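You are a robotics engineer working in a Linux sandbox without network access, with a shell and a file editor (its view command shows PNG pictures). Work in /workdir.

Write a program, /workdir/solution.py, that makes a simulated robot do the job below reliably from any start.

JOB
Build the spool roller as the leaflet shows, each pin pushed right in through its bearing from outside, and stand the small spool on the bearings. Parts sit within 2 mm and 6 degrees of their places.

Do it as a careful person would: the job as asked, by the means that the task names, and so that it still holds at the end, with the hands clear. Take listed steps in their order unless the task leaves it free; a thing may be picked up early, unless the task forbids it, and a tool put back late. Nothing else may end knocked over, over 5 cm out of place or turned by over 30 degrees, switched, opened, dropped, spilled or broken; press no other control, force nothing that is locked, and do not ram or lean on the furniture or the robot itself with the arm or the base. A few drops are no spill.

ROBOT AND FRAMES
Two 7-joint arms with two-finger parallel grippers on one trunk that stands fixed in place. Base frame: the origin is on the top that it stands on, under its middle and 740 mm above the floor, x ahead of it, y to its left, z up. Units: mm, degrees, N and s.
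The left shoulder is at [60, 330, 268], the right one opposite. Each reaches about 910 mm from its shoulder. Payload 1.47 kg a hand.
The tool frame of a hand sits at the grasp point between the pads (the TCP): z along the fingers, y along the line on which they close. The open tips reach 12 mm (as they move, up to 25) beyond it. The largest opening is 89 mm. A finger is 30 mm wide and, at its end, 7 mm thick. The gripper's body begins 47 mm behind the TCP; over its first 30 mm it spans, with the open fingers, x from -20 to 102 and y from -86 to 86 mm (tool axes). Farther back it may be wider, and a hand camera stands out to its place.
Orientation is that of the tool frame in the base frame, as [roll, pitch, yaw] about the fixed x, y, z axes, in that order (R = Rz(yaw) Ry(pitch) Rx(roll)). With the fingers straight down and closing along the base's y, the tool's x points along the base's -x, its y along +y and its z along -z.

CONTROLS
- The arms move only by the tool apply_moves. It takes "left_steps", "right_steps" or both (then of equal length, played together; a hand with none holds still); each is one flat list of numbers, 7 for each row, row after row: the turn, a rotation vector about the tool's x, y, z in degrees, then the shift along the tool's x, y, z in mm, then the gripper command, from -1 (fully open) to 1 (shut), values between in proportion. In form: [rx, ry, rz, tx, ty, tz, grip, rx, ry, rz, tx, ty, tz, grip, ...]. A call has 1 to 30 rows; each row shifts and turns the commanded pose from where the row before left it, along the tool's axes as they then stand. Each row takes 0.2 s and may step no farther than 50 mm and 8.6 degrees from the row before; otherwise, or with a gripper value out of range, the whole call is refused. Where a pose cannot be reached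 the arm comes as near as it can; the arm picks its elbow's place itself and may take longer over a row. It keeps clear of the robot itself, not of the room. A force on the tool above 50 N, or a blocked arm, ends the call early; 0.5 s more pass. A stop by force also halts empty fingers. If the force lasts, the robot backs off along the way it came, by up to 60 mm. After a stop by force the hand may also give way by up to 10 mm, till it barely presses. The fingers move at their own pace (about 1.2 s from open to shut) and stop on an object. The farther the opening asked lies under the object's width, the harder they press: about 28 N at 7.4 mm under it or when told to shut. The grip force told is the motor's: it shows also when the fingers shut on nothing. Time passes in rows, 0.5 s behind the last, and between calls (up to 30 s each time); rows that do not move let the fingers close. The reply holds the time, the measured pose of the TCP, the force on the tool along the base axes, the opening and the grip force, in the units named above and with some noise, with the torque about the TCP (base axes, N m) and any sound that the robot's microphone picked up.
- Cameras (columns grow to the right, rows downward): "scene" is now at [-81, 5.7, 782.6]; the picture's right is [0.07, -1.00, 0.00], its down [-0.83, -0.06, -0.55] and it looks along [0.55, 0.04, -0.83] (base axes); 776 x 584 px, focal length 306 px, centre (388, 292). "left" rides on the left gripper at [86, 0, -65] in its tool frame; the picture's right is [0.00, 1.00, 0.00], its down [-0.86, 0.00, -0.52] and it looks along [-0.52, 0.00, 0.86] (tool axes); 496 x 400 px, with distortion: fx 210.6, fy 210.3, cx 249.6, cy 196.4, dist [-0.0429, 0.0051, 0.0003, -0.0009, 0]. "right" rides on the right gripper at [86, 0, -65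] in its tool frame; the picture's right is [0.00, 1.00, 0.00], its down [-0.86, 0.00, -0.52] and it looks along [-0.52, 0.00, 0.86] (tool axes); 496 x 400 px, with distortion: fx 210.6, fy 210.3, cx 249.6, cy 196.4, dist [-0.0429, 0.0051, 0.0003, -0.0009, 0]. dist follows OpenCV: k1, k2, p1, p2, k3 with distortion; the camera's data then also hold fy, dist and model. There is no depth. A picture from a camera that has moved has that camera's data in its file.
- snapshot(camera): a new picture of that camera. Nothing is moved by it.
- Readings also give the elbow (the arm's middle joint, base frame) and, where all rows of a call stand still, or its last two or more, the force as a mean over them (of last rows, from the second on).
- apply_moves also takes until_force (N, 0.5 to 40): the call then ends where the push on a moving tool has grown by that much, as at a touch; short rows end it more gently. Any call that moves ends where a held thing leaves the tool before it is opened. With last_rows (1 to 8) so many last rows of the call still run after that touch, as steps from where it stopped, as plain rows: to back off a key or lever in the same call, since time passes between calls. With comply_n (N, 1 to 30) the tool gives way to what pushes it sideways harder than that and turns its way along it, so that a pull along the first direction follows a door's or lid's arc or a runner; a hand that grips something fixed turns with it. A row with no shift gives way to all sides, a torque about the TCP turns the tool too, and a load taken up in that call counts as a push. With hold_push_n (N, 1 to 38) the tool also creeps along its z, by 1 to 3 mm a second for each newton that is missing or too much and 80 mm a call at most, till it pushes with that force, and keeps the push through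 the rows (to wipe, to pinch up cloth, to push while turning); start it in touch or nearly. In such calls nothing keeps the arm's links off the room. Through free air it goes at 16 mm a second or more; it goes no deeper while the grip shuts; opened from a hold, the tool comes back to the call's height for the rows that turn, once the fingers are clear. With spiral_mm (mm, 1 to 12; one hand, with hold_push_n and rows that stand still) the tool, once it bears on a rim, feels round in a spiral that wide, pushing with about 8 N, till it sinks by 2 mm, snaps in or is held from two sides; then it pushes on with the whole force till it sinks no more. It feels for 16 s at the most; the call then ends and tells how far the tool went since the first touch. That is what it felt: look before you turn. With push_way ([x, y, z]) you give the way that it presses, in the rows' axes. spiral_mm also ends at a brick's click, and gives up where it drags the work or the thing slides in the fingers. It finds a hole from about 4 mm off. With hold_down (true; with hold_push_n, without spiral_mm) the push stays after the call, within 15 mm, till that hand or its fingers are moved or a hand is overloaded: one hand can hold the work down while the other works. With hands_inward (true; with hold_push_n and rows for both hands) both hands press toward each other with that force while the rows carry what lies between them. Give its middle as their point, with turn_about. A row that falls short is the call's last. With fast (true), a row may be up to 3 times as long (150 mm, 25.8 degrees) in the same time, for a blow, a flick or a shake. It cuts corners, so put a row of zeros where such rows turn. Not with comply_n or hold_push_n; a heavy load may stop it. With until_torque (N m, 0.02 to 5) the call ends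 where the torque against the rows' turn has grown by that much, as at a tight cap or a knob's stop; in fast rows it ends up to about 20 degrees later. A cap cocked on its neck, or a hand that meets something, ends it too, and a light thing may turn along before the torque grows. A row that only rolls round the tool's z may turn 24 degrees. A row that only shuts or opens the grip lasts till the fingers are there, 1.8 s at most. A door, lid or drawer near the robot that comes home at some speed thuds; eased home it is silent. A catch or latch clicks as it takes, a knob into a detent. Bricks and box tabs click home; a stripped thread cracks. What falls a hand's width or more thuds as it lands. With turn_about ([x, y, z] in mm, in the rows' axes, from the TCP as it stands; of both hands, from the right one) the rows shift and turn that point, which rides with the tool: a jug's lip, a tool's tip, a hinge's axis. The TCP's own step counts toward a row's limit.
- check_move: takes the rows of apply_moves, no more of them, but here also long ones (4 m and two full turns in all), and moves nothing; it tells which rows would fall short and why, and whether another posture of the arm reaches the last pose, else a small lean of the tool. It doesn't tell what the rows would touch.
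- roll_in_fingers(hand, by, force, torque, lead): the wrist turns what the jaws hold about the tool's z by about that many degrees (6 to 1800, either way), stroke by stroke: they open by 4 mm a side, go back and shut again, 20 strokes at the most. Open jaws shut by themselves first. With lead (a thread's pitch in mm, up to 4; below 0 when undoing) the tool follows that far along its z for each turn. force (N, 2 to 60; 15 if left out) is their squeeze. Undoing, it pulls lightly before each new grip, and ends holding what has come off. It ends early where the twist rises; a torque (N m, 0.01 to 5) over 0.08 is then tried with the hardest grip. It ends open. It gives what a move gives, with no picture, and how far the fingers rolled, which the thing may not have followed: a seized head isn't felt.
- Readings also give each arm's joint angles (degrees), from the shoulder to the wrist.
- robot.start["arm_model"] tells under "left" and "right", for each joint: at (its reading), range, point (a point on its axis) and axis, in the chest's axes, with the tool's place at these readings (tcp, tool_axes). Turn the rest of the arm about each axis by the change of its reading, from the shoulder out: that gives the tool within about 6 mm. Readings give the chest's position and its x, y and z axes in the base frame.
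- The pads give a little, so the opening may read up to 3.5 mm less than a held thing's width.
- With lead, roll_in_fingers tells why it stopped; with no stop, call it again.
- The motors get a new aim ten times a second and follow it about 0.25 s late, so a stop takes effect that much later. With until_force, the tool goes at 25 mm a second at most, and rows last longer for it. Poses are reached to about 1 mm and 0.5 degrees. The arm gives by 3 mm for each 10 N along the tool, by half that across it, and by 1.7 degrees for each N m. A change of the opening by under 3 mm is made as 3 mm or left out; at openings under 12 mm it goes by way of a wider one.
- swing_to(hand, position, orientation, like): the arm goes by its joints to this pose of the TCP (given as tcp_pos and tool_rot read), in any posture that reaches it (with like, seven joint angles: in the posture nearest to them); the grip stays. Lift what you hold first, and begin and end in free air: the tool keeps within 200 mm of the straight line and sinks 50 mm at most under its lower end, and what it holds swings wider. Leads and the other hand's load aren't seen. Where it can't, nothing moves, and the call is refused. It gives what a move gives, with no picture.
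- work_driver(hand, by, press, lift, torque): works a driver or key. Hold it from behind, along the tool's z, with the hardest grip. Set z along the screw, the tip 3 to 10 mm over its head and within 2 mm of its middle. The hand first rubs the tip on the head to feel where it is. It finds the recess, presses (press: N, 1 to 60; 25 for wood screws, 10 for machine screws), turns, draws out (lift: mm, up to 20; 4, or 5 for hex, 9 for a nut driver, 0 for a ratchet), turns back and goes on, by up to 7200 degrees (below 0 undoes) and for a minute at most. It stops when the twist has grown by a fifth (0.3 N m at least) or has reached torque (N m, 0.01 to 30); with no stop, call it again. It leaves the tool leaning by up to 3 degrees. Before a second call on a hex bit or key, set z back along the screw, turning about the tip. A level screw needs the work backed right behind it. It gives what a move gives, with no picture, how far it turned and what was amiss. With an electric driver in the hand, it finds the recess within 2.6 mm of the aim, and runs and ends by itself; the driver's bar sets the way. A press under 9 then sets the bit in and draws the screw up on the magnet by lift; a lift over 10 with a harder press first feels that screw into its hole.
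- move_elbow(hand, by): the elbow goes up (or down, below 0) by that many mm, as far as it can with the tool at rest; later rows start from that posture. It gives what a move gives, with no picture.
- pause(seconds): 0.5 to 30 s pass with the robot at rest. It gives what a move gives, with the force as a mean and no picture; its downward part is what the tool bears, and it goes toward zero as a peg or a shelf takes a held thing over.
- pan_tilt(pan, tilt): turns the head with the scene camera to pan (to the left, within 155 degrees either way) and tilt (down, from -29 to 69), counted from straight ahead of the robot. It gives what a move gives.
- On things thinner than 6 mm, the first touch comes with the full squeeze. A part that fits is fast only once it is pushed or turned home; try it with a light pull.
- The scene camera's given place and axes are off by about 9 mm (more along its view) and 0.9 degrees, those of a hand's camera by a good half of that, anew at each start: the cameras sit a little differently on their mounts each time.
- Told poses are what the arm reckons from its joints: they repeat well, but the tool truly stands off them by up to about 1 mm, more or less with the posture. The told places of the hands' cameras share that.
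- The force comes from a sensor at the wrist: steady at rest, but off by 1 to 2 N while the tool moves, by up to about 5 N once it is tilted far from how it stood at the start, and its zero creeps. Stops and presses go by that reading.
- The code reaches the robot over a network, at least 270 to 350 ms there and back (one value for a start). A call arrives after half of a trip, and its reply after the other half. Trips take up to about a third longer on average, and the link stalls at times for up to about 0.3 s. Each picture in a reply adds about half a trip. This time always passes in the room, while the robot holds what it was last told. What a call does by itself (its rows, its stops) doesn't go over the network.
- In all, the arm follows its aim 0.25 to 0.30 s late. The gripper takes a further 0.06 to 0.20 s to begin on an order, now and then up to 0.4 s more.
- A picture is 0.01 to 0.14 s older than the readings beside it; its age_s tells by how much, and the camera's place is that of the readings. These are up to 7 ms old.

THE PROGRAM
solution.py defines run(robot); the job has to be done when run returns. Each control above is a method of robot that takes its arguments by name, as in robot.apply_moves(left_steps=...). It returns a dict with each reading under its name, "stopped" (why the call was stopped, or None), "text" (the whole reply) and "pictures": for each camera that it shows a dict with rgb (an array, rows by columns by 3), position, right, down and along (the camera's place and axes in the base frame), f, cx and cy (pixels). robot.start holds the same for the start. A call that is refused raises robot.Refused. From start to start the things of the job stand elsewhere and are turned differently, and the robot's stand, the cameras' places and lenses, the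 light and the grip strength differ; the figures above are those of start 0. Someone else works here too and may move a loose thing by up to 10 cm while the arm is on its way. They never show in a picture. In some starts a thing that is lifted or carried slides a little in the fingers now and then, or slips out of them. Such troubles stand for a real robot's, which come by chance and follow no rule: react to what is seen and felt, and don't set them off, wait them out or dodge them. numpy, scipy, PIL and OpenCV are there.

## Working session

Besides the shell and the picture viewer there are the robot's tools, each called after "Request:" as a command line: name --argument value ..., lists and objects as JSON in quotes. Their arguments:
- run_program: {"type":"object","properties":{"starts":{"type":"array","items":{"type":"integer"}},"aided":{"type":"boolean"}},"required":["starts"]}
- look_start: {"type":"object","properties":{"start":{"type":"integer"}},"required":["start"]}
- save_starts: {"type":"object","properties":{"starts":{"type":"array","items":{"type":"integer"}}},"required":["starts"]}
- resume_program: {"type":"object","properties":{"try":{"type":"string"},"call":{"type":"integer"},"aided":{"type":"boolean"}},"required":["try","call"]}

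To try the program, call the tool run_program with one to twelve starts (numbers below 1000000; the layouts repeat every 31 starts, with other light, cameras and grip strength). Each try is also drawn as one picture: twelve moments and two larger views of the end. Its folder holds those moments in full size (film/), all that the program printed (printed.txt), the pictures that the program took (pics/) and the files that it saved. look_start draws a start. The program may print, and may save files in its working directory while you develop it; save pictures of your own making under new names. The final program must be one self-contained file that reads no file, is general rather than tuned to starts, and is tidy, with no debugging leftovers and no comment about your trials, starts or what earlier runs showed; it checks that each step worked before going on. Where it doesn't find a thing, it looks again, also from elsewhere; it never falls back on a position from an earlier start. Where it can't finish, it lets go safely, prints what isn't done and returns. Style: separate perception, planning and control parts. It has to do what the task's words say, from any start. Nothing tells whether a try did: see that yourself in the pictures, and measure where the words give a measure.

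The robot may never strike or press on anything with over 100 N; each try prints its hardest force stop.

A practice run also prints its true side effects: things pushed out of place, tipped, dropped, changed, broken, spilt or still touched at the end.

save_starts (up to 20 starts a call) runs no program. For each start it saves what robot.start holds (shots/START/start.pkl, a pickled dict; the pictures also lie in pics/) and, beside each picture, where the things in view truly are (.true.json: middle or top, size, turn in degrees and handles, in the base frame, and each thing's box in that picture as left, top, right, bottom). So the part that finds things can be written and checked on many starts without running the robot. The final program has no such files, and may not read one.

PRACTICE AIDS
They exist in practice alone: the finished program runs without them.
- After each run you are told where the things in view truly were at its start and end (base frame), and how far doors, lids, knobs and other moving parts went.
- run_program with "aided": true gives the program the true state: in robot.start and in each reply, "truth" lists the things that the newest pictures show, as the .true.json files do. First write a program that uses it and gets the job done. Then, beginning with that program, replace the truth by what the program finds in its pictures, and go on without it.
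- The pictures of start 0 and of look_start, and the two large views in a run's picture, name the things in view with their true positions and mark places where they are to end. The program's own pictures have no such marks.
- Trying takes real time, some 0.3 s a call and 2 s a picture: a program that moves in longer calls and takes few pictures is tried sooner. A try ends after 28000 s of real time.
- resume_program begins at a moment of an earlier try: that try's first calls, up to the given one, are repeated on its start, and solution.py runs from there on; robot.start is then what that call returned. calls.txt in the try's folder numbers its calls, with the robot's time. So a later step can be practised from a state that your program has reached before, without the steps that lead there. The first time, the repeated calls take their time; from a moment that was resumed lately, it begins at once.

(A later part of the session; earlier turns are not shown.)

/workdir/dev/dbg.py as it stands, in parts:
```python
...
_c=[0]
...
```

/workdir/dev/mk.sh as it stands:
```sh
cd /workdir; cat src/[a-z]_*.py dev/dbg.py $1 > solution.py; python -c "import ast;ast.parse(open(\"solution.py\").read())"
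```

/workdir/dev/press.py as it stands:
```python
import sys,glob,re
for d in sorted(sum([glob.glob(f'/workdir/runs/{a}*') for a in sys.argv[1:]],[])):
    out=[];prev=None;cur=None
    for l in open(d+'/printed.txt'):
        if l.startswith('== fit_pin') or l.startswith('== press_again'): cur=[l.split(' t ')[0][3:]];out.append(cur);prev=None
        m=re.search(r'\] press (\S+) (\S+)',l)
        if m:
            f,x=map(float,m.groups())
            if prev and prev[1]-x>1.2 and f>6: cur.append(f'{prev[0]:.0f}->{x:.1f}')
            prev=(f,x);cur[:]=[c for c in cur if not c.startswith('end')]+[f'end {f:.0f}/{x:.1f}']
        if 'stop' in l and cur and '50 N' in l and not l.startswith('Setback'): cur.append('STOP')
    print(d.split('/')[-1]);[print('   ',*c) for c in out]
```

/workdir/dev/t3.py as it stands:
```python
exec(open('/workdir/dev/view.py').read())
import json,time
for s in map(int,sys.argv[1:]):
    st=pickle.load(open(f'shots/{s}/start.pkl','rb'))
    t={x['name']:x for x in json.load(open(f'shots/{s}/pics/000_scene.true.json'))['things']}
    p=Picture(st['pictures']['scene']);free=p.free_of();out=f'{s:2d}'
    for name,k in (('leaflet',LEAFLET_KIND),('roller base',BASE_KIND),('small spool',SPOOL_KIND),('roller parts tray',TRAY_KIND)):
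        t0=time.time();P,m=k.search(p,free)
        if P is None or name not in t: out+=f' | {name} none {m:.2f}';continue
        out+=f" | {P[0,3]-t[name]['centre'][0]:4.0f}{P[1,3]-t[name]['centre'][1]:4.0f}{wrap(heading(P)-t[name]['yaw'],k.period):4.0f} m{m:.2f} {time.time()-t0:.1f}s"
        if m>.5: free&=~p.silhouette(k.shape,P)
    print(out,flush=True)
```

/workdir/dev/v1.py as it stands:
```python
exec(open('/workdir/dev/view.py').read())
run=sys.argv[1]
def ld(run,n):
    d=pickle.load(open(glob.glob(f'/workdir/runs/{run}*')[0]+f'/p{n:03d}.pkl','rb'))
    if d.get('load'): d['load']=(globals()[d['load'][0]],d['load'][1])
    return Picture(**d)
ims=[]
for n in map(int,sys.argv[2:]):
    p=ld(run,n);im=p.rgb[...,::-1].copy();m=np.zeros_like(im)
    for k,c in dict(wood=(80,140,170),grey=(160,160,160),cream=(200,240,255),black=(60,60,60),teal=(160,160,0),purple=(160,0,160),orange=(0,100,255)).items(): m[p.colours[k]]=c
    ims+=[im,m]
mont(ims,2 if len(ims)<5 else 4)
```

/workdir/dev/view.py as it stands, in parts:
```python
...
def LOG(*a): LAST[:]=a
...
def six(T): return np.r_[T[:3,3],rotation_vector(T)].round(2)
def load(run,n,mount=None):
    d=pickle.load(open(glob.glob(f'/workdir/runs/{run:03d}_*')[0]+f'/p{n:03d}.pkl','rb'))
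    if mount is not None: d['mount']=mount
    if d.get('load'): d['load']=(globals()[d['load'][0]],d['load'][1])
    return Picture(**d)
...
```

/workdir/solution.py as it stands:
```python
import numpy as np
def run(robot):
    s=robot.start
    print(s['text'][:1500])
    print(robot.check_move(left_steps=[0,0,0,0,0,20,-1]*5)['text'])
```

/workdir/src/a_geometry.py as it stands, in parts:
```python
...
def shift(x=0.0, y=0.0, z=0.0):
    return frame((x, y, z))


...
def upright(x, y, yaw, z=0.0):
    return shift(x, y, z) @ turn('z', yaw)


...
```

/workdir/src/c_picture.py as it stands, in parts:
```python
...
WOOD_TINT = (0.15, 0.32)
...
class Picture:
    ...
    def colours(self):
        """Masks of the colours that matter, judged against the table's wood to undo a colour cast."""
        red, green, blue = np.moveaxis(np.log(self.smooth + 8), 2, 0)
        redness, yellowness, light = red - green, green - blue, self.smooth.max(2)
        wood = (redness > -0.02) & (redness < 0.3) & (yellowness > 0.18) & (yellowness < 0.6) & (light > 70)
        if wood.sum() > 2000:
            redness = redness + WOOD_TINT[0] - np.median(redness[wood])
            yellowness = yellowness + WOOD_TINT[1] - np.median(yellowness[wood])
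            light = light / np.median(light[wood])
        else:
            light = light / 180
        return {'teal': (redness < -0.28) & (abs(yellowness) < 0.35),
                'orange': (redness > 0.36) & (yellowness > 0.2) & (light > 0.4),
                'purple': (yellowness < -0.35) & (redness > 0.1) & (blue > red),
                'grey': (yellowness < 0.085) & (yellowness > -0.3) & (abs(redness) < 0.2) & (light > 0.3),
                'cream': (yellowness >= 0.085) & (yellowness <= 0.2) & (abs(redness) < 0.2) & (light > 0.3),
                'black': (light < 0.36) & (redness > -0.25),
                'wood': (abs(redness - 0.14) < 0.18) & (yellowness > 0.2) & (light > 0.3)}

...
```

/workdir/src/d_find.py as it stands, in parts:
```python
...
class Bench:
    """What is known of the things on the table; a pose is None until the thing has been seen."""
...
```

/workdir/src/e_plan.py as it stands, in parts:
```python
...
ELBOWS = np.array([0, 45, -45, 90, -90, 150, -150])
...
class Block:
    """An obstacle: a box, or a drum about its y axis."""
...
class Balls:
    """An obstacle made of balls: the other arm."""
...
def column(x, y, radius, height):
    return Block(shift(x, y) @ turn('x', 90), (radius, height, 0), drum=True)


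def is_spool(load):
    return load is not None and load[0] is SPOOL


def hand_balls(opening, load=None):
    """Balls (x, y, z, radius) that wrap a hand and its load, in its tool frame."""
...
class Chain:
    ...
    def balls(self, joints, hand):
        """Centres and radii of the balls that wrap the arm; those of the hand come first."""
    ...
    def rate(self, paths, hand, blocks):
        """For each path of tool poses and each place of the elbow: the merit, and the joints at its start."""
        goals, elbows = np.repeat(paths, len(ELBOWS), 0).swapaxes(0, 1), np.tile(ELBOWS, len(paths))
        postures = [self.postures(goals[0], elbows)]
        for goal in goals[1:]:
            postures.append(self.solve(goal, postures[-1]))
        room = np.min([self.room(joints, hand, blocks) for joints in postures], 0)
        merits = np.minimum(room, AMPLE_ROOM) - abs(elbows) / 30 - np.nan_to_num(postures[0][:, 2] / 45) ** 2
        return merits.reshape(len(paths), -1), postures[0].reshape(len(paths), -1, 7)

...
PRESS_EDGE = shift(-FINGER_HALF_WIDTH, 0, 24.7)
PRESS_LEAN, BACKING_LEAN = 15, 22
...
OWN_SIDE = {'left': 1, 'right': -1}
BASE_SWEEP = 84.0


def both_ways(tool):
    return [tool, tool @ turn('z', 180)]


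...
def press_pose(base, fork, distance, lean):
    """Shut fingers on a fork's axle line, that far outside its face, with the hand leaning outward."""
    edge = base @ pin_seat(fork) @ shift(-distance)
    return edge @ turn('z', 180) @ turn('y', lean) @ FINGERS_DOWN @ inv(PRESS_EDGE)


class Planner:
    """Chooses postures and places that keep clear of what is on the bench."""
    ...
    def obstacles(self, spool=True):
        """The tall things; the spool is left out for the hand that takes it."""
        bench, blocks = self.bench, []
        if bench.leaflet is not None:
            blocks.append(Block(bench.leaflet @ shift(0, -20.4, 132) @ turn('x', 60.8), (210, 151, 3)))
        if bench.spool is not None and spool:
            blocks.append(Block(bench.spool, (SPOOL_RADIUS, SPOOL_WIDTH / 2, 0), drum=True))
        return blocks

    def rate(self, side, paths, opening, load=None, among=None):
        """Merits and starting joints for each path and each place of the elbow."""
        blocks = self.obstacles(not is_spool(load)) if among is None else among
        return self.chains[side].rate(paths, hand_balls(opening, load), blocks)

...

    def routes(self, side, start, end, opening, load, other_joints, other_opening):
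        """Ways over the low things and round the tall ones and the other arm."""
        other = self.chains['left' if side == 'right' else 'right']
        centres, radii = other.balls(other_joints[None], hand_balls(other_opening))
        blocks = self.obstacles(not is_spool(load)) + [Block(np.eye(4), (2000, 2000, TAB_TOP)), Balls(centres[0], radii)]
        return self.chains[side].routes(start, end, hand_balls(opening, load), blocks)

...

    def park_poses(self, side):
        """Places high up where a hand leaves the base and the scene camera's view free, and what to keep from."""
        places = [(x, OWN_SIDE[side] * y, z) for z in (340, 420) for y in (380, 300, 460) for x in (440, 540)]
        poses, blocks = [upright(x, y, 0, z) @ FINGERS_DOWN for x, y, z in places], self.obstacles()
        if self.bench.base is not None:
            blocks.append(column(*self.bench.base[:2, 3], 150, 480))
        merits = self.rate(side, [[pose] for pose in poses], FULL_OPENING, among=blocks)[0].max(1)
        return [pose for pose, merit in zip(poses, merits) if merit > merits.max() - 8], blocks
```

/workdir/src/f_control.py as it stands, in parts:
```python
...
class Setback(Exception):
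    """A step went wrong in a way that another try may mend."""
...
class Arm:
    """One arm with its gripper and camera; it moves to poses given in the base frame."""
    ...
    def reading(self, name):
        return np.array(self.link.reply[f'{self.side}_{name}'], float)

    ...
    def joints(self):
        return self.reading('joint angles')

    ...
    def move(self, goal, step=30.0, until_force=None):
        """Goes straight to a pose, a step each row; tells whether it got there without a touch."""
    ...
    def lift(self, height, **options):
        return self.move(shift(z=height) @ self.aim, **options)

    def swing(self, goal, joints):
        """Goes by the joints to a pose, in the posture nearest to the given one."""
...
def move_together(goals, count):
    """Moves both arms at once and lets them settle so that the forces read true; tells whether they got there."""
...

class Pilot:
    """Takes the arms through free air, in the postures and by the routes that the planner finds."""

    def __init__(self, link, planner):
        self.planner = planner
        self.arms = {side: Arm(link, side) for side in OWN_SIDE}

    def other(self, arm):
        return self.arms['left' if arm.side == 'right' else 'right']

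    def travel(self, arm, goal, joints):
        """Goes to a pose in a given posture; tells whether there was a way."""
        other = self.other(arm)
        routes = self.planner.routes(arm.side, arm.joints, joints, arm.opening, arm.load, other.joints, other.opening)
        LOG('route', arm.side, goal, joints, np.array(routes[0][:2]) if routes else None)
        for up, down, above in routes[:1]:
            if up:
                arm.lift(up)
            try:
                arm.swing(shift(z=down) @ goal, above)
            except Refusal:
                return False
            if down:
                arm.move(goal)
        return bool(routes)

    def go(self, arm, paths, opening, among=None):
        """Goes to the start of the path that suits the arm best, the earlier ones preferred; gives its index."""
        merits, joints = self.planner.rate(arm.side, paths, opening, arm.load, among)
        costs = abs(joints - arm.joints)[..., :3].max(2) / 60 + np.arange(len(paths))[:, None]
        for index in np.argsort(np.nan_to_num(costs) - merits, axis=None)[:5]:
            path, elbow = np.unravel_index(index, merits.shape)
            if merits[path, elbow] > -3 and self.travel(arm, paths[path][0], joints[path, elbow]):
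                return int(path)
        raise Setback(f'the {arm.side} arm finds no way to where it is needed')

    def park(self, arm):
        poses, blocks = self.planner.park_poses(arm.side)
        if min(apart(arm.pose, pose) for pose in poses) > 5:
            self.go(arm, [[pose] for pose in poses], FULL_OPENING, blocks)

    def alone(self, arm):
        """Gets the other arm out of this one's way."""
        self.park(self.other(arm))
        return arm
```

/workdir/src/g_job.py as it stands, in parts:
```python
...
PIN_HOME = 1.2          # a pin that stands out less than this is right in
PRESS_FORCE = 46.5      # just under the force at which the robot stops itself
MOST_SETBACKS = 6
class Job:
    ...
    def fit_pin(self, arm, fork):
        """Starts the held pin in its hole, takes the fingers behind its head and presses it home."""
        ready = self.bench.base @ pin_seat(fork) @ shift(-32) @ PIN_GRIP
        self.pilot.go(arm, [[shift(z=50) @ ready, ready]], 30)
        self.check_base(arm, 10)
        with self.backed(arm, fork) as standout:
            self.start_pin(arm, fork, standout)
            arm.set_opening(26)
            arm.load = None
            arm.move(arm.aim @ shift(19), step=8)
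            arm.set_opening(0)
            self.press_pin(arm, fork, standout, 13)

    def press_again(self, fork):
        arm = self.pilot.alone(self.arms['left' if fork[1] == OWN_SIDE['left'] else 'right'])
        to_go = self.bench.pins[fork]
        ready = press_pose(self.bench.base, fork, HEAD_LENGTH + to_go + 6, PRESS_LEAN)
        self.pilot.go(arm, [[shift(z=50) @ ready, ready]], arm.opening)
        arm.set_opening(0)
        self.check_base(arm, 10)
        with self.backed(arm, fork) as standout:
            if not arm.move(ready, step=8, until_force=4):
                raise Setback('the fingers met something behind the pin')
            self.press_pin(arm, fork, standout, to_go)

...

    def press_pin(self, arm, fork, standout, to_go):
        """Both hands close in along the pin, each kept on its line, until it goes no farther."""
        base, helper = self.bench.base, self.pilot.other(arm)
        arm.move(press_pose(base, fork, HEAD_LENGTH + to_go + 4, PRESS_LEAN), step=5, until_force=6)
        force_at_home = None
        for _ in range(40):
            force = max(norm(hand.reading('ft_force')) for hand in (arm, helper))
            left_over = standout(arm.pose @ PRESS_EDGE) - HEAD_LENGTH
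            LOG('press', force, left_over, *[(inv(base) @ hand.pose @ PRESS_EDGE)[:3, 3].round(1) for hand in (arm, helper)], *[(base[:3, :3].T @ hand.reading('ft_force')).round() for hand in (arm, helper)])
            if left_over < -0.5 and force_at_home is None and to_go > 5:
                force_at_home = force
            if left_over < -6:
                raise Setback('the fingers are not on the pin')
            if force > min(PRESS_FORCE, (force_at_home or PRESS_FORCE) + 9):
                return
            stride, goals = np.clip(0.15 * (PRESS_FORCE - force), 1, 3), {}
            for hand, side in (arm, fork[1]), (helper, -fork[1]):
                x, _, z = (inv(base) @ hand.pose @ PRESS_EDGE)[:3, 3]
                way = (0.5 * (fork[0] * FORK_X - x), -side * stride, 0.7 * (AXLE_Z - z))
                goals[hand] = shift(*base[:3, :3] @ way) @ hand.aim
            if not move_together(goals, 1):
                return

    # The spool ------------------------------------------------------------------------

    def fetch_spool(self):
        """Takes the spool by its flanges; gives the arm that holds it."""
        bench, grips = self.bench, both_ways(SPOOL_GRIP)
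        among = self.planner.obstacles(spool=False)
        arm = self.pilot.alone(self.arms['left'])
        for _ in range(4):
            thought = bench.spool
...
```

Request:
resume_program --try "028_start1" --call 108

```text
start 1: the program ran to its end; ended at 192 s after 1 calls; force stops 0; side effects: none; picture: runs/029_start1/film.png
truly, at the start (base frame, mm): roller base middle [468.0, 77.0, 22.0], turned 19.0 degrees; skate bearing middle [139.0, -165.0, 21.0], turned 45.0 degrees; axle pin middle [206.0, -233.0, 11.0], turned 45.0 degrees; skate bearing middle [178.0, -126.0, 21.0], turned 45.0 degrees; axle pin middle [245.0, -193.0, 11.0], turned 45.0 degrees; skate bearing middle [218.0, -86.0, 21.0], turned 45.0 degrees; axle pin middle [278.0, -146.0, 11.0], turned 45.0 degrees; skate bearing middle [257.0, -47.0, 21.0], turned 45.0 degrees; axle pin middle [317.0, -107.0, 11.0], turned 45.0 degrees; small spool middle [632.0, 303.0, 76.0], turned 53.0 degrees; leaflet middle [234.0, 261.0, 133.0], turned 43.0 degrees; roller parts tray middle [233.0, -141.0, 9.0], turned 45.0 degrees
truly, at the end (base frame, mm): roller base middle [468.0, 77.0, 22.0], turned 19.0 degrees; skate bearing middle [139.0, -166.0, 21.0], turned 45.0 degrees; axle pin middle [206.0, -233.0, 11.0], turned 45.0 degrees; axle pin middle [245.0, -193.0, 11.0], turned 45.0 degrees; skate bearing middle [423.0, 83.0, 25.0], turned 19.0 degrees; axle pin middle [278.0, -146.0, 11.0], turned 45.0 degrees; skate bearing middle [437.0, 44.0, 25.0], turned 19.0 degrees; axle pin middle [317.0, -107.0, 11.0], turned 45.0 degrees; small spool middle [632.0, 303.0, 76.0], turned 53.0 degrees; roller parts tray middle [233.0, -141.0, 9.0], turned 45.0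 degrees
time_s: 191.7
left_tcp_pos: [140.0, -166.1, 209.1]
left_tool_rot: [180.0, 0.1, 45.1]
left_ft_force: [0.2, 0.1, 0.1]
left_torque: [-0.02, 0.02, -0.01]
left_opening: 13.7
left_gripper_force: 0.0
left_joint angles: [85.7, 7.2, -5.1, 111.5, 0.8, 61.3, 125.4]
left_elbow: [71.0, 242.0, 551.9]
left hand out of reach, approached as far as the arm can: row 5 (row 5: the arm would meet the other arm; short by 28.0 mm and 0.0 degrees)
right_tcp_pos: [439.9, -380.2, 340.3]
right_tool_rot: [-179.9, -0.1, 0.0]
right_ft_force: [0.2, 0.2, 0.1]
right_torque: [-0.02, 0.02, -0.01]
right_opening: 13.7
right_gripper_force: 0.2
right_joint angles: [-6.8, -18.5, -0.6, 117.3, -0.1, 81.2, -7.4]
right_elbow: [17.2, -325.0, 563.1]
left joints allow a turn about the tool's z of: [0.0, 0.0]
chest position: [0.1, 0.0, 268.0]
chest axes: [[1.0, 0.0, 0.0], [0.0, 1.0, 0.0], [0.0, 0.0, 1.0]]
head pan, tilt: [-0.1, 55.1]
left hand would fall short: row 1, 2, 3, 4, 5 (row 1: the arm would meet the other arm; short by 20.0 mm and 0.0 degrees; another posture of the arm reaches the last pose)
```

```bash
cd /workdir && grep -h "\] press \|== fit_pin" runs/028_start0/printed.txt | cut -c1-150 | head -90; cp bak/sol_028.py solution.py
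```

```text
== fit_pin [(-1, -1)] t 257.5 call 159
   [p30] press 0.51 16.86 [-39.5 -64.3  25.7] [-40.   32.5  25.9] [-0. -0.  0.] [ 0. -0.  0.]
   [p30] press 1.51 11.93 [-39.6 -62.   25.7] [-40.1  30.   25.8] [ 0. -1.  0.] [-0.  2.  0.]
   [p30] press 5.92 11.03 [-39.6 -61.6  25.5] [-40.2  29.4  25.9] [ 1. -6.  1.] [-1.  5.  1.]
   [p30] press 11.50 10.59 [-39.6 -61.4  25.1] [-40.1  29.2  25.8] [ -0. -11.   2.] [-2. 11.  3.]
   [p30] press 15.50 10.06 [-39.8 -61.   24.2] [-40.1  29.   25.8] [ -1. -14.   0.] [-3. 15.  4.]
   [p30] press 20.06 9.62 [-39.6 -61.1  24.1] [-39.7  28.5  25.7] [ -1. -17.  -0.] [-3. 19.  5.]
   [p30] press 23.09 9.16 [-38.7 -61.4  24.1] [-38.9  27.8  25.9] [ -1. -22.   0.] [-2. 23.  2.]
   [p30] press 22.72 5.19 [-39.2 -59.2  24.6] [-39.2  26.   25.9] [  1. -23.   0.] [ 1. 23. -1.]
   [p30] press 29.01 4.56 [-39.3 -58.9  24.3] [-39.4  25.7  25.6] [ -0. -28.   0.] [-3. 29.  4.]
   [p30] press 31.94 4.30 [-39.5 -59.   24.6] [-39.2  25.3  25.4] [  1. -30.  -1.] [-1. 32.  4.]
   [p30] press 34.32 2.44 [-39.2 -57.9  25.2] [-39.2  24.6  25.4] [  0. -33.  -1.] [-1. 34.  4.]
   [p30] press 37.25 2.41 [-39.3 -57.9  25.1] [-39.3  24.5  25.4] [ -0. -35.  -0.] [-2. 37.  5.]
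   [p30] press 38.66 2.25 [-39.6 -58.6  25.4] [-39.6  23.7  25.4] [  0. -38.  -1.] [ 0. 39.  2.]
   [p30] press 40.26 2.22 [-39.6 -58.5  25.4] [-39.5  23.7  25.3] [  0. -39.  -0.] [-1. 40.  3.]
   [p30] press 41.00 2.02 [-39.6 -58.5  25.4] [-39.8  23.6  25.6] [ -0. -41.  -0.] [ 1. 41.  1.]
   [p30] press 42.40 1.79 [-39.6 -58.3  25.7] [-40.   23.5  25.7] [ -0. -42.  -1.] [ 1. 42.  1.]
   [p30] press 43.91 1.53 [-39.3 -58.   25.9] [-39.8  23.5  25.6] [ -0. -44.   0.] [-0. 44.  1.]
   [p30] press 42.41 -2.64 [-39.7 -56.1  26.4] [-40.1  21.3  25.6] [  0. -42.  -1.] [-0. 42.  0.]
   [p30] press 44.32 -2.64 [-39.7 -56.   26.4] [-40.   21.4  25.9] [  0. -44.   1.] [-1. 44. -1.]
   [p30] press 46.56 -2.64 [-39.7 -55.8  26.3] [-39.9  21.5  25.7] [ -0. -46.   2.] [-2. 47.  1.]
== fit_pin [(1, -1)] t 350.1 call 217
   [p35] press 0.71 18.31 [ 39.4 -64.3  25.9] [40.3 34.  25.4] [-0. -1.  0.] [-0.  0.  0.]
   [p35] press 1.81 12.21 [ 40.  -61.1  25.6] [40.6 31.1 25.8] [-0. -0.  0.] [1. 1. 1.]
   [p35] press 4.75 11.14 [ 40.6 -60.5  24.9] [40.1 30.6 25.6] [-1. -4.  1.] [1. 4. 1.]
   [p35] press 7.71 10.81 [ 40.5 -60.6  24.9] [40.1 30.2 25.5] [-0. -7.  0.] [0. 8. 0.]
   [p35] press 12.44 10.51 [ 40.8 -60.5  24.7] [40.2 30.  25.8] [ -1. -11.   1.] [-1. 12.  1.]
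   [p35] press 16.77 10.28 [ 41.2 -60.4  24.5] [40.6 29.9 25.7] [ -0. -15.   0.] [-0. 17.  1.]
   [p35] press 19.70 9.94 [ 41.4 -60.6  24.2] [40.9 29.4 25.6] [ -0. -19.   0.] [-1. 20.  2.]
   [p35] press 21.59 5.48 [ 41.1 -58.1  25.6] [40.7 27.4 25.6] [ -1. -21.   1.] [-2. 21.  3.]
   [p35] press 25.23 5.48 [ 41.7 -58.5  25.7] [40.9 27.  25.7] [ -1. -25.   0.] [-0. 25.  1.]
   [p35] press 28.05 2.62 [ 41.2 -56.7  25.7] [41.3 25.9 25.8] [ -0. -26.   1.] [-1. 28.  1.]
   [p35] press 31.12 2.52 [ 41.1 -56.7  25.5] [41.3 25.8 25.7] [ -2. -31.   2.] [ 0. 31.  2.]
   [p35] press 34.12 2.32 [ 40.7 -56.5  25.1] [41.2 25.8 25.8] [ -2. -34.   2.] [-1. 34.  3.]
   [p35] press 36.57 1.99 [ 40.5 -56.2  25.1] [41.3 25.8 25.7] [ -2. -36.   3.] [ 0. 37.  2.]
   [p35] press 35.98 -2.57 [ 40.  -54.4  25.6] [40.1 23.  25.6] [ -2. -35.   2.] [ 0. 36.  2.]
   [p35] press 37.89 -2.70 [ 40.5 -54.6  25.6] [40.1 22.7 25.6] [ -3. -38.   3.] [-1. 38.  1.]
   [p35] press 39.59 -2.83 [ 40.8 -54.5  25.5] [40.1 22.7 25.6] [ -2. -39.   3.] [-2. 40.  2.]
   [p35] press 41.23 -2.93 [ 40.9 -54.5  25.5] [40.2 22.6 25.7] [ -2. -40.   3.] [-2. 41.  2.]
   [p35] press 41.74 -2.69 [ 41.2 -54.8  25.5] [40.  22.5 25.7] [ -1. -41.   2.] [-1. 42.  1.]
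   [p35] press 43.18 -2.72 [ 41.2 -54.9  25.5] [39.8 22.4 25.8] [ -1. -43.   3.] [-0. 43.  1.]
   [p35] press 43.96 -2.72 [ 41.3 -54.9  25.5] [39.9 22.4 25.7] [ -0. -44.   2.] [-1. 44.  1.]
   [p35] press 45.18 -2.71 [ 41.3 -54.9  25.5] [40.  22.3 25.6] [  0. -45.   1.] [-2. 45.  1.]
== fit_pin [(-1, 1)] t 447.6 call 276
   [p40] press 0.59 18.80 [-39.   64.4  26.4] [-39.8 -49.4  25.8] [-0.  0. -0.] [-0. -0.  1.]
   [p40] press 1.75 13.59 [-40.2  61.8  25.1] [-39.9 -46.8  25.6] [-0. -0.  0.] [-0. -2.  1.]
   [p40] press 4.29 10.36 [-40.   60.5  25.5] [-39.6 -44.8  25.7] [-1.  4.  0.] [-1. -3.  1.]
   [p40] press 9.37 10.03 [-40.5  60.1  25.7] [-39.5 -44.9  25.7] [-0.  9.  0.] [-0. -9.  1.]
   [p40] press 14.68 8.32 [-39.8  58.8  25.8] [-39.4 -44.5  25.7] [-1. 12.  1.] [ -2. -14.   3.]
   [p40] press 19.32 7.95 [-39.8  58.6  25.6] [-39.5 -44.3  25.8] [-2. 18.  2.] [ -3. -18.   5.]
   [p40] press 24.31 5.79 [-40.3  56.6  25.4] [-39.5 -44.1  25.7] [-2. 20.  3.] [ -3. -23.   7.]
   [p40] press 30.46 5.67 [-40.3  56.5  25.4] [-39.3 -44.1  25.6] [-2. 25.  2.] [ -5. -29.   9.]
   [p40] press 29.23 2.40 [-39.7  54.5  26. ] [-38.6 -42.9  25.6] [-1. 25.  2.] [ -2. -28.   7.]
   [p40] press 33.49 2.23 [-39.4  54.4  25.9] [-38.5 -42.8  25.5] [-2. 32.  3.] [ -3. -32.   8.]
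   [p40] press 34.33 -2.20 [-39.5  51.7  26. ] [-38.3 -41.   25.5] [-1. 29.  3.] [ -2. -33.   8.]
   [p40] press 35.82 -2.19 [-39.4  51.7  26.1] [-38.3 -41.1  25.4] [-0. 34.  3.] [ -1. -35.   8.]
   [p40] press 37.73 -2.19 [-39.4  51.7  26. ] [-38.3 -41.   25.4] [-1. 36.  3.] [  0. -37.   7.]
   [p40] press 40.06 -2.22 [-39.4  51.7  26. ] [-38.3 -41.1  25.4] [-1. 40.  4.] [ -0. -39.   8.]
   [p40] press 41.89 -2.29 [-39.4  51.6  26.1] [-38.4 -41.1  25.4] [ 1. 42.  4.] [  1. -40.   8.]
   [p40] press 44.61 -2.32 [-39.4  51.6  26. ] [-38.3 -41.   25.5] [-0. 44.  7.] [  2. -41.   6.]
== fit_pin [(1, 1)] t 542.7 call 330
   [p45] press 0.33 16.41 [40.  63.7 26.2] [ 41.3 -47.6  26.7] [-0. -0. -0.] [-0. -0.  0.]
   [p45] press 2.69 10.85 [39.8 60.8 26. ] [ 41.  -44.9  27. ] [-0.  1.  0.] [ 1. -2.  0.]
   [p45] press 7.00 10.35 [39.8 60.7 25.9] [ 41.2 -44.5  26.7] [-1.  5.  1.] [ 0. -7.  3.]
   [p45] press 11.89 10.12 [40.5 60.5 25.4] [ 41.6 -44.5  26.5] [-1. 10.  1.] [ -1. -11.   4.]
   [p45] press 19.01 9.82 [40.4 60.3 25. ] [ 41.7 -44.3  26.4] [ 0. 13. -0.] [ -3. -17.   8.]
   [p45] press 21.85 9.62 [40.7 60.2 25. ] [ 41.7 -44.3  26.3] [ 0. 17.  0.] [ -3. -20.   9.]
   [p45] press 23.90 5.99 [40.6 57.8 25.8] [ 41.9 -43.   26.6] [-0. 18.  0.] [ -3. -22.   9.]
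   [p45] press 29.72 5.89 [40.6 57.8 26.2] [ 42.  -42.9  26.4] [ 0. 22. -0.] [ -4. -27.  12.]
   [p45] press 34.57 5.59 [40.7 57.7 25.8] [ 42.1 -42.8  26.5] [-0. 25.  2.] [ -4. -32.  13.]
   [p45] press 35.38 2.82 [40.6 55.1 25.8] [ 42.2 -42.6  26.4] [-0. 24.  0.] [ -3. -33.  13.]
   [p45] press 39.41 3.15 [40.6 55.2 25.8] [ 42.2 -42.8  26. ] [-1. 27.  2.] [ -4. -36.  15.]
   [p45] press 39.40 3.03 [40.6 55.2 25.8] [ 42.3 -42.6  26.1] [-1. 28.  1.] [ -2. -37.  15.]
   [p45] press 40.25 2.56 [39.8 55.  25.7] [ 42.3 -42.4  26.1] [-1. 29.  1.] [ -0. -38.  15.]
   [p45] press 39.28 2.50 [39.8 54.9 25.7] [ 42.3 -42.5  26.1] [-1. 31.  2.] [  2. -37.  14.]
   [p45] press 41.93 2.23 [39.7 54.8 25.7] [ 42.2 -42.3  26.3] [-2. 32.  2.] [  2. -39.  14.]
   [p45] press 41.10 2.17 [39.5 54.7 25.7] [ 42.1 -42.3  26.3] [-2. 34.  3.] [  4. -39.  13.]
   [p45] press 41.28 -1.88 [40.2 52.6 26.2] [ 40.9 -40.4  26.2] [-2. 32.  1.] [  3. -38.  15.]
   [p45] press 44.07 -2.04 [40.2 52.6 26.2] [ 40.8 -40.2  26.1] [-2. 33.  2.] [  2. -41.  16.]
   [p45] press 45.88 -2.01 [40.2 52.7 26.2] [ 40.8 -40.1  26. ] [-2. 34.  3.] [  2. -43.  16.]
   [p45] press 45.04 -1.97 [40.2 52.7 26.2] [ 40.8 -40.1  26. ] [-3. 36.  3.] [  3. -42.  16.]
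   [p45] press 46.71 -1.93 [40.2 52.9 26.1] [ 40.8 -40.   26.1] [-3. 38.  3.] [  2. -44.  16.]
```

```bash
cd /workdir && python - <<'EOF'
def sub(p,*pairs):
    s=open(p).read()
    for a,b in zip(pairs[::2],pairs[1::2]):
        assert s.count(a)==1,(p,a,s.count(a))
        s=s.replace(a,b)
    open(p,'w').write(s)
open('dev/sub.py','w').write('''def sub(p,*pairs):
    p='/workdir/src/'+p;s=open(p).read()
    for a,b in zip(pairs[::2],pairs[1::2]):
        assert s.count(a)==1,(p,a,s.count(a))
        s=s.replace(a,b)
    open(p,'w').write(s)
''')
sub('src/c_picture.py',
'''        if wood.sum() > 2000:
            redness = redness + WOOD_TINT[0] - np.median(redness[wood])
            yellowness = yellowness + WOOD_TINT[1] - np.median(yellowness[wood])
''','''        glaring = (light > 215) & (redness > 0.17) & (redness > 0.7 * yellowness)
        orange = ((redness > 0.34) | glaring) & (yellowness > 0.18) & (light > 65)
        if wood.sum() > 2000:
            redness = redness + np.clip(WOOD_TINT[0] - np.median(redness[wood]), -0.05, 0.05)
            yellowness = yellowness + np.clip(WOOD_TINT[1] - np.median(yellowness[wood]), -0.05, 0.05)
''',
"""'orange': (redness > 0.36) & (yellowness > 0.2) & (light > 0.4),""","""'orange': orange,""",
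"""& (yellowness > 0.2) & (light > 0.3)}""","""& (yellowness > 0.2) & (light > 0.3) & ~orange}""")
sub('src/e_plan.py',
'''        """For each path of tool poses and each place of the elbow: the merit, and the joints at its start."""''',
'''        """For each path of tool poses and each place of the elbow: the merit, and the postures along it."""''',
'''postures[0].reshape(len(paths), -1, 7)''','''np.stack(postures, 1).reshape(len(paths), len(ELBOWS), -1, 7)''',
'''        """Merits and starting joints for each path and each place of the elbow."""''','''        """Merits and postures for each path and each place of the elbow."""''',
'''    def routes(self, side, start, end, opening, load, other_joints, other_opening):
        """Ways over the low things and round the tall ones and the other arm."""
        other = self.chains['left' if side == 'right' else 'right']
        centres, radii = other.balls(other_joints[None], hand_balls(other_opening))
        blocks = self.obstacles(not is_spool(load)) + [Block(np.eye(4), (2000, 2000, TAB_TOP)), Balls(centres[0], radii)]
''','''    def body(self, side, postures, opening, load):
        """An arm in all these postures, as an obstacle."""
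        centres, radii = self.chains[side].balls(postures, hand_balls(opening, load))
        return Balls(centres.reshape(-1, 3), np.tile(radii, len(postures)))

    def room(self, side, joints, opening, load, block):
        return self.chains[side].room(joints[None], hand_balls(opening, load), [block])[0]

    def routes(self, side, start, end, opening, load, other_arm):
        """Ways over the low things and round the tall ones and the other arm."""
        blocks = self.obstacles(not is_spool(load)) + [Block(np.eye(4), (2000, 2000, TAB_TOP)), other_arm]
''',
'''        bench, blocks = self.bench, []
''','''        bench, blocks = self.bench, [MAST]
''',
'''BASE_SWEEP = 84.0
''','''BASE_SWEEP = 84.0
MAST = column(-10, 0, 40, 800)
''',
'''    def park_poses(self, side):
        """Places high up where a hand leaves the base and the scene camera's view free, and what to keep from."""''',
'''    def park_poses(self, side, shunned=()):
        """Places high up where a hand leaves the base and the scene camera's view free, and what to keep from."""''',
'''for x, y, z in places], self.obstacles()
''','''for x, y, z in places], [*self.obstacles(), *shunned]
''')
s=open('src/f_control.py').read()
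s=s[:s.index('class Pilot:')]+'''class Pilot:
    """Takes the arms through free air, in the postures and by the routes that the planner finds."""

    def __init__(self, link, planner):
        self.planner = planner
        self.arms = {side: Arm(link, side) for side in OWN_SIDE}
        self.parked = set()

    def other(self, arm):
        return self.arms['left' if arm.side == 'right' else 'right']

    def travel(self, arm, goal, joints):
        """Goes to a pose in a given posture; tells whether there was a way."""
        other = self.other(arm)
        routes = self.planner.routes(arm.side, arm.joints, joints, arm.opening, arm.load,
                                     self.planner.body(other.side, other.joints[None], other.opening, other.load))
        LOG('route', arm.side, goal, joints, np.array(routes[0][:2]) if routes else None)
        for up, down, above in routes[:1]:
            self.parked.discard(arm)
            if up:
                arm.lift(up)
            try:
                arm.swing(shift(z=down) @ goal, above)
            except Refusal:
                return False
            if down:
                arm.move(goal)
        return bool(routes)

    def go(self, arm, paths, opening, among=None):
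        """Goes to the start of the path that suits the arm best, the earlier ones preferred; gives its index."""
        merits, postures = self.planner.rate(arm.side, paths, opening, arm.load, among)
        costs = abs(postures[:, :, 0] - arm.joints)[..., :3].max(2) / 60 + np.arange(len(paths))[:, None]
        for index in np.argsort(np.nan_to_num(costs) - merits, axis=None)[:5]:
            path, elbow = np.unravel_index(index, merits.shape)
            if merits[path, elbow] > -3:
                self.make_way(self.other(arm), self.planner.body(arm.side, postures[path, elbow], opening, arm.load))
                if self.travel(arm, paths[path][0], postures[path, elbow, 0]):
                    return int(path)
        raise Setback(f'the {arm.side} arm finds no way to where it is needed')

    def make_way(self, arm, body):
        """Parks a parked arm anew where the other one would come too near it."""
        if arm in self.parked and self.planner.room(arm.side, arm.joints, arm.opening, arm.load, body) < 20:
            self.parked.discard(arm)
            self.park(arm, [body])

    def park(self, arm, shunned=()):
        if arm not in self.parked:
            poses, blocks = self.planner.park_poses(arm.side, shunned)
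            self.go(arm, [[pose] for pose in poses], FULL_OPENING, blocks)
            self.parked.add(arm)

    def alone(self, arm):
        """Gets the other arm out of this one's way."""
        self.park(self.other(arm))
        return arm
'''
open('src/f_control.py','w').write(s)
s=open('src/g_job.py').read()
a,b=s.index('    def press_pin('),s.index('    # The spool ---')
s=s[:a]+'''    def press_pin(self, arm, fork, standout, to_go, least_force):
        """Both hands close in along the pin, each kept on its line, until it is home or the robot stops them."""
        base, helper, before = self.bench.base, self.pilot.other(arm), np.inf
        arm.move(press_pose(base, fork, HEAD_LENGTH + to_go + 4, PRESS_LEAN), step=5, until_force=6)
        for _ in range(40):
            force = max(norm(hand.reading('ft_force')) for hand in (arm, helper))
            left_over = standout(arm.pose @ PRESS_EDGE) - HEAD_LENGTH
            LOG('press', force, left_over, *[(inv(base) @ hand.pose @ PRESS_EDGE)[:3, 3].round(1) for hand in (arm, helper)], *[(base[:3, :3].T @ hand.reading('ft_force')).round() for hand in (arm, helper)])
            if left_over < -6:
                raise Setback('the fingers are not on the pin')
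            if force > least_force and before - 0.4 < left_over < -1:
                return
            before, stride, goals = left_over, np.clip(0.2 * (FORCE_LIMIT - force) - 0.3, 0.8, 3), {}
            for hand, side in (arm, fork[1]), (helper, -fork[1]):
                x, _, z = (inv(base) @ hand.pose @ PRESS_EDGE)[:3, 3]
                rise = 0.7 * (AXLE_Z - z) + 0.15 * hand.reading('ft_force')[2]
                goals[hand] = shift(*base[:3, :3] @ (0.5 * (fork[0] * FORK_X - x), -side * stride, rise)) @ hand.aim
            if not move_together(goals, 1):
                return

'''+s[b:]
open('src/g_job.py','w').write(s)
sub('src/g_job.py','self.press_pin(arm, fork, standout, 13)','self.press_pin(arm, fork, standout, 13, 25)',
'self.press_pin(arm, fork, standout, to_go)','self.press_pin(arm, fork, standout, to_go, 44)',
'PRESS_FORCE = 46.5      # just under the force at which the robot stops itself','FORCE_LIMIT = 50.0      # the force at which the robot stops itself')
EOF
python dev/v1.py 028_start2 35 27 55 36; python dev/t3.py $(seq 0 30)
```

```text
 0 |    2   8   1 m0.89 2.2s |  -11  13   2 m0.91 0.4s |  -24   4  -2 m0.71 0.2s |    2  17  -1 m0.90 1.0s
 1 |   21 -11   1 m0.89 2.0s |   26 -13   1 m0.95 0.4s |   27  -8  -3 m0.80 0.3s |   23 -16  -0 m0.97 0.8s
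 2 |   -2  -6   1 m0.78 2.4s |   -6  -6   4 m0.87 0.4s |  -14 -12  -4 m0.77 0.3s |    1  -5   2 m0.91 0.8s
 3 |    3 -11  -1 m0.92 1.9s |   -1 -12  -0 m0.91 0.4s |   -4 -18   2 m0.81 0.3s |    2 -12  -1 m0.92 0.7s
 4 |   10 -13   1 m0.84 2.2s |   10 -14   1 m0.97 0.4s |    2 -18  -2 m0.80 0.3s |   14 -13   3 m0.93 0.7s
 5 |   -7  14  -0 m0.87 2.5s |  -14  11   8 m0.85 0.4s |  -15   9  -1 m0.71 0.3s |  -13  10   1 m0.90 1.0s
 6 |   -5 -19  -1 m0.85 2.3s |  -13 -21  -0 m0.93 0.4s |  -21 -27  -3 m0.74 0.3s |  -10 -19  -1 m0.97 0.9s
 7 |    9   0  -0 m0.84 2.0s |   12  -2  -1 m0.97 0.4s |   17   4   0 m0.84 0.3s |   10  -7  -1 m0.97 0.7s
 8 |  -13 -12   0 m0.92 2.0s |  -19 -12   5 m0.88 0.4s |  -23 -14  -5 m0.80 0.2s |  -10 -11   1 m0.93 0.9s
 9 |   -3 -19   1 m0.79 1.8s |   -4 -16  -1 m0.93 0.4s |  -21 -20  -0 m0.68 0.3s |    3 -15   1 m0.95 0.8s
10 |    7 -10   0 m0.93 2.0s |    9 -13  -1 m0.96 0.4s |   -7 -30 -13 m0.47 0.2s |    7 -14  -1 m0.97 0.8s
11 | -220 -55 -92 m0.55 2.2s | roller base none 0.44 |   -2   2  -4 m0.75 0.3s |  -53 627 -60 m0.42 1.0s
12 |    5  11   1 m0.91 2.4s |   -4  15  -1 m0.88 0.4s |  -21   8  -3 m0.74 0.2s |    3  18  -2 m0.89 1.2s
13 |    7  14   0 m0.80 2.2s |   13  19  -0 m0.97 0.4s |    7  23   1 m0.71 0.3s |   17  13   1 m0.84 0.9s
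14 |    1  -9   1 m0.92 2.0s |   -3  -4  -1 m0.91 0.4s |   -6 -19  46 m0.64 0.2s |    2  -6  -0 m0.93 0.8s
15 |  -13  -6   0 m0.86 2.1s |  -17  -5  -1 m0.91 0.4s |  -23 -12  -3 m0.82 0.3s |  -14  -3  -0 m0.95 1.2s
16 |    5   0   1 m0.80 2.4s |   14   5   1 m0.97 0.4s |    6   7  -2 m0.81 0.2s |   16  -2   1 m0.98 1.1s
17 |   -7  -4  -1 m0.92 2.2s |  -14  -6   5 m0.86 0.4s |  -13  -8   1 m0.75 0.2s |  -13  -8  -1 m0.93 0.9s
18 |   18 -16   0 m0.86 2.1s |   16 -16   1 m0.95 0.4s |    8 -18  -2 m0.82 0.3s |   25 -18  -0 m0.96 0.8s
19 |    9  -9   0 m0.79 1.9s |   16  -3   1 m0.95 0.4s |   12   2  -3 m0.86 0.3s |   20 -10   1 m0.97 0.8s
20 |  -10  -2  -0 m0.91 2.3s |  -18  -3  -3 m0.87 0.4s |  -20  -6  -5 m0.78 0.3s |  -12  -3  -1 m0.93 0.9s
21 |   17  18   1 m0.86 2.1s |   17  19  -1 m0.93 0.4s |   14  19   3 m0.74 0.2s |   18  18   1 m0.93 0.7s
22 |  -10  -0  -0 m0.93 2.1s |  -16  -0   3 m0.91 0.4s |  -20  -6  -3 m0.84 0.3s |  -13   0   2 m0.81 1.0s
23 |   15  10  -2 m0.88 2.1s |   19   7  -1 m0.97 0.5s |   22   9  -3 m0.84 0.3s |   16   7  -1 m0.95 0.8s
24 |    7 -11   1 m0.88 2.5s |    1  -8  -0 m0.91 0.4s |   -8 -14   3 m0.79 0.3s |   11  -7   1 m0.89 1.0s
25 |   12  -3  -0 m0.84 1.5s |   14   2   0 m0.91 0.4s |   12   4  -7 m0.81 0.2s |   18  -4  -1 m0.96 0.6s
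26 |   18   1  -1 m0.84 2.0s |   12  -1   1 m0.90 0.4s |   11  -6  -4 m0.79 0.3s |   15   4  -1 m0.94 0.7s
27 |    1 -10  -0 m0.90 2.1s |   -4 -16   0 m0.93 0.4s |   -7 -20  -2 m0.81 0.3s |   -2 -14  -2 m0.93 0.8s
28 |   -1 -14  -1 m0.94 1.9s |   -2 -16  -3 m0.94 0.4s |    1 -16  -5 m0.81 0.2s |    1 -16  -1 m0.94 0.8s
29 |    9   7  -1 m0.95 2.0s |    8   5   0 m0.96 0.4s |    6   4   2 m0.75 0.2s |    7   4  -1 m0.97 0.8s
30 |    5 -16  -1 m0.90 1.4s |    6 -19   2 m0.92 0.4s |    3 -16  -3 m0.75 0.3s |    7 -20   2 m0.83 0.7s
```

View /workdir/pics/m.png

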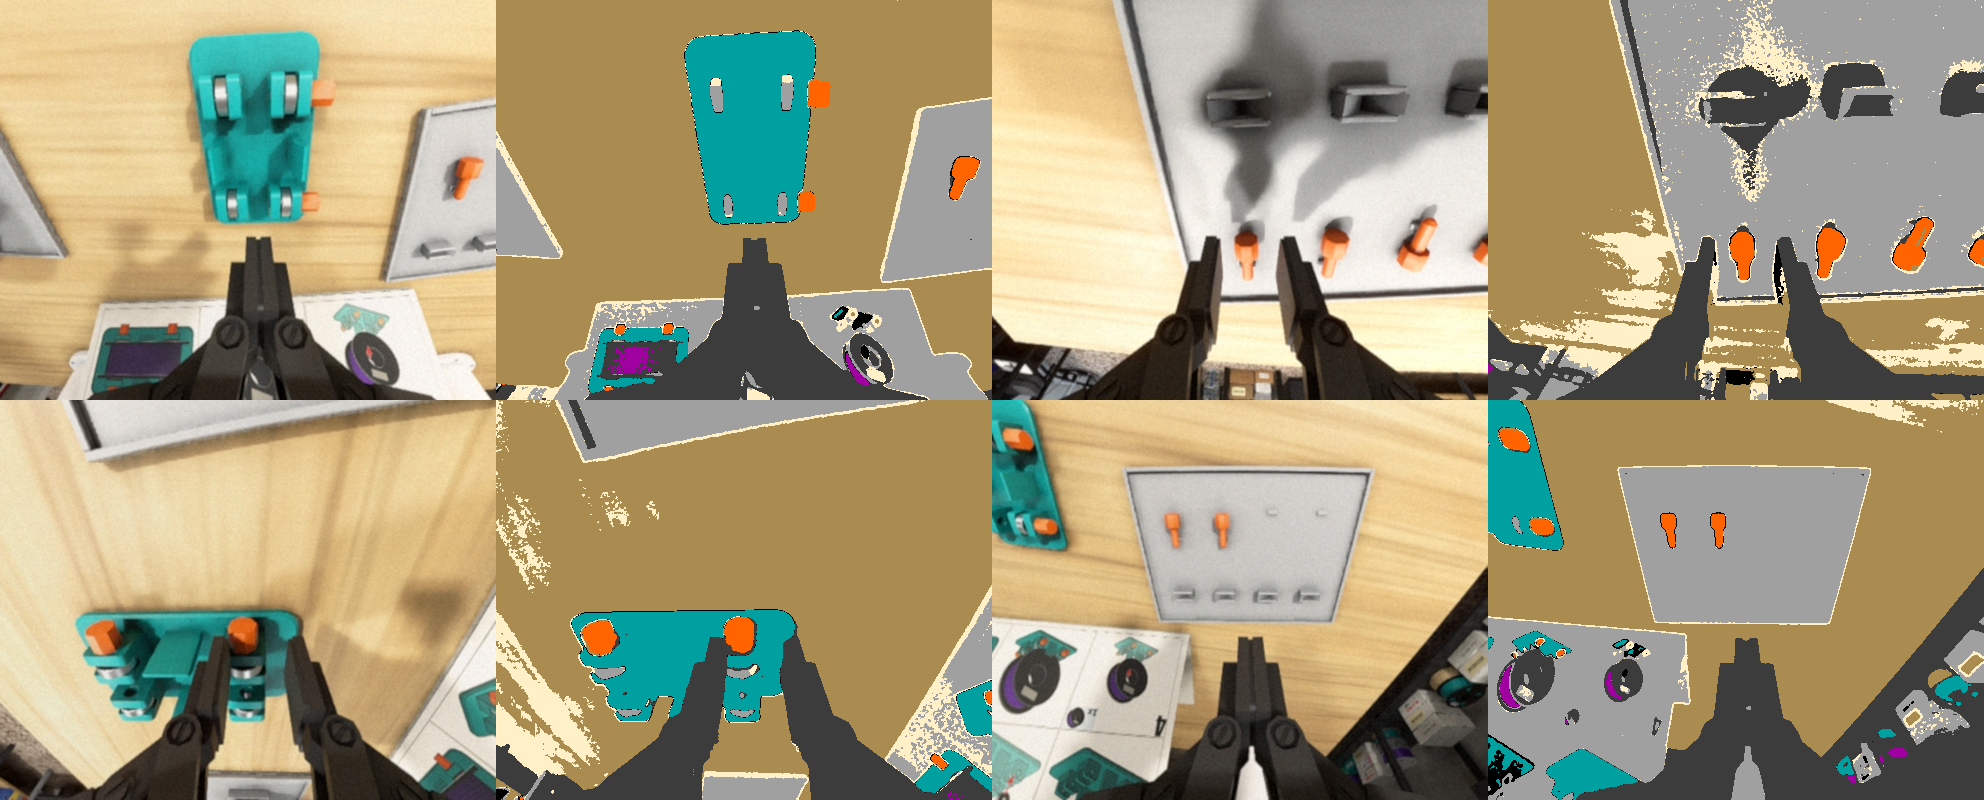

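```bash
cd /workdir && python - <<'EOF'
s=open('dev/dbg.py').read()
s=s.replace("_n=[0]\n","""_n=[0]
import builtins as _b
_logf=open('log.txt','w')
def print(*a):
    _b.print(*a,file=_logf,flush=True)
    if a and isinstance(a[0],str) and (a[0].startswith(('Setback','Not done','   stop','   heard'))): _b.print(f'[call {_c[0]}]',*[str(x)[:130] for x in a])
""",1)
open('dev/dbg.py','w').write(s)
s=open('dev/press.py').read()
s=s.replace("open(d+'/printed.txt')","open(d+'/log.txt' if glob.glob(d+'/log.txt') else d+'/printed.txt')")
open('dev/press.py','w').write(s)
EOF
sh dev/mk.sh; python - <<'EOF'
exec(open('/workdir/dev/view.py').read())
import types
st=pickle.load(open('/workdir/shots/1/start.pkl','rb'))
b=Bench();b.leaflet=upright(234,261,43);b.base=upright(468,77,19);b.spool=upright(632,303,53,75.5)
pl=Planner(st,b)
paths=[[shift(z=h)@upright(139,-166,45,21)@g for h in (50,0)] for g in both_ways(BEARING_GRIP)]
m,q=pl.rate('left',paths,22);print(m)
i=np.unravel_index(m.argmax(),m.shape);body=pl.body('left',q[i],22,None)
print(pl.room('right',np.array([-7.5,-18.5,0,117.3,0,81.2,-7.5]),13,None,body))
poses,blocks=pl.park_poses('right',[body]);m,q=pl.rate('right',[[p] for p in poses],89,among=blocks);print(m);i=np.unravel_index(m.argmax(),m.shape);print(q[i],six(poses[i[0]]))
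EOF
```

```text
[[ 20.76  28.   -17.11  19.98 -48.2   -5.09 -69.86]
 [ 20.72  28.   -17.15  19.99 -48.25  -5.09 -69.86]]
-9.03767773753816
[[ -7.23  24.6   24.61  22.59  22.59  19.89 -13.53]
 [  2.25  24.44  24.44  22.51  22.51  13.45  -6.73]
 [-15.39  11.56  17.17  18.11  18.12  17.43   2.51]
 [-13.81  25.81  25.81  23.23  23.23  20.17 -25.67]
 [ -7.65  17.29  25.72  20.37  22.69   5.84 -43.34]
 [  1.7    6.61  25.61   8.43  22.86  -5.28 -42.35]
 [-15.39  17.91  17.93  18.66  18.67  17.5   -8.64]
 [-13.85  13.9   24.94  23.33   8.12   5.87 -58.43]]
[[-81.97  11.04  73.8   93.98 -10.68  83.03  -7.15]] [ 540. -460.  340.  180.    0.    0.]
```

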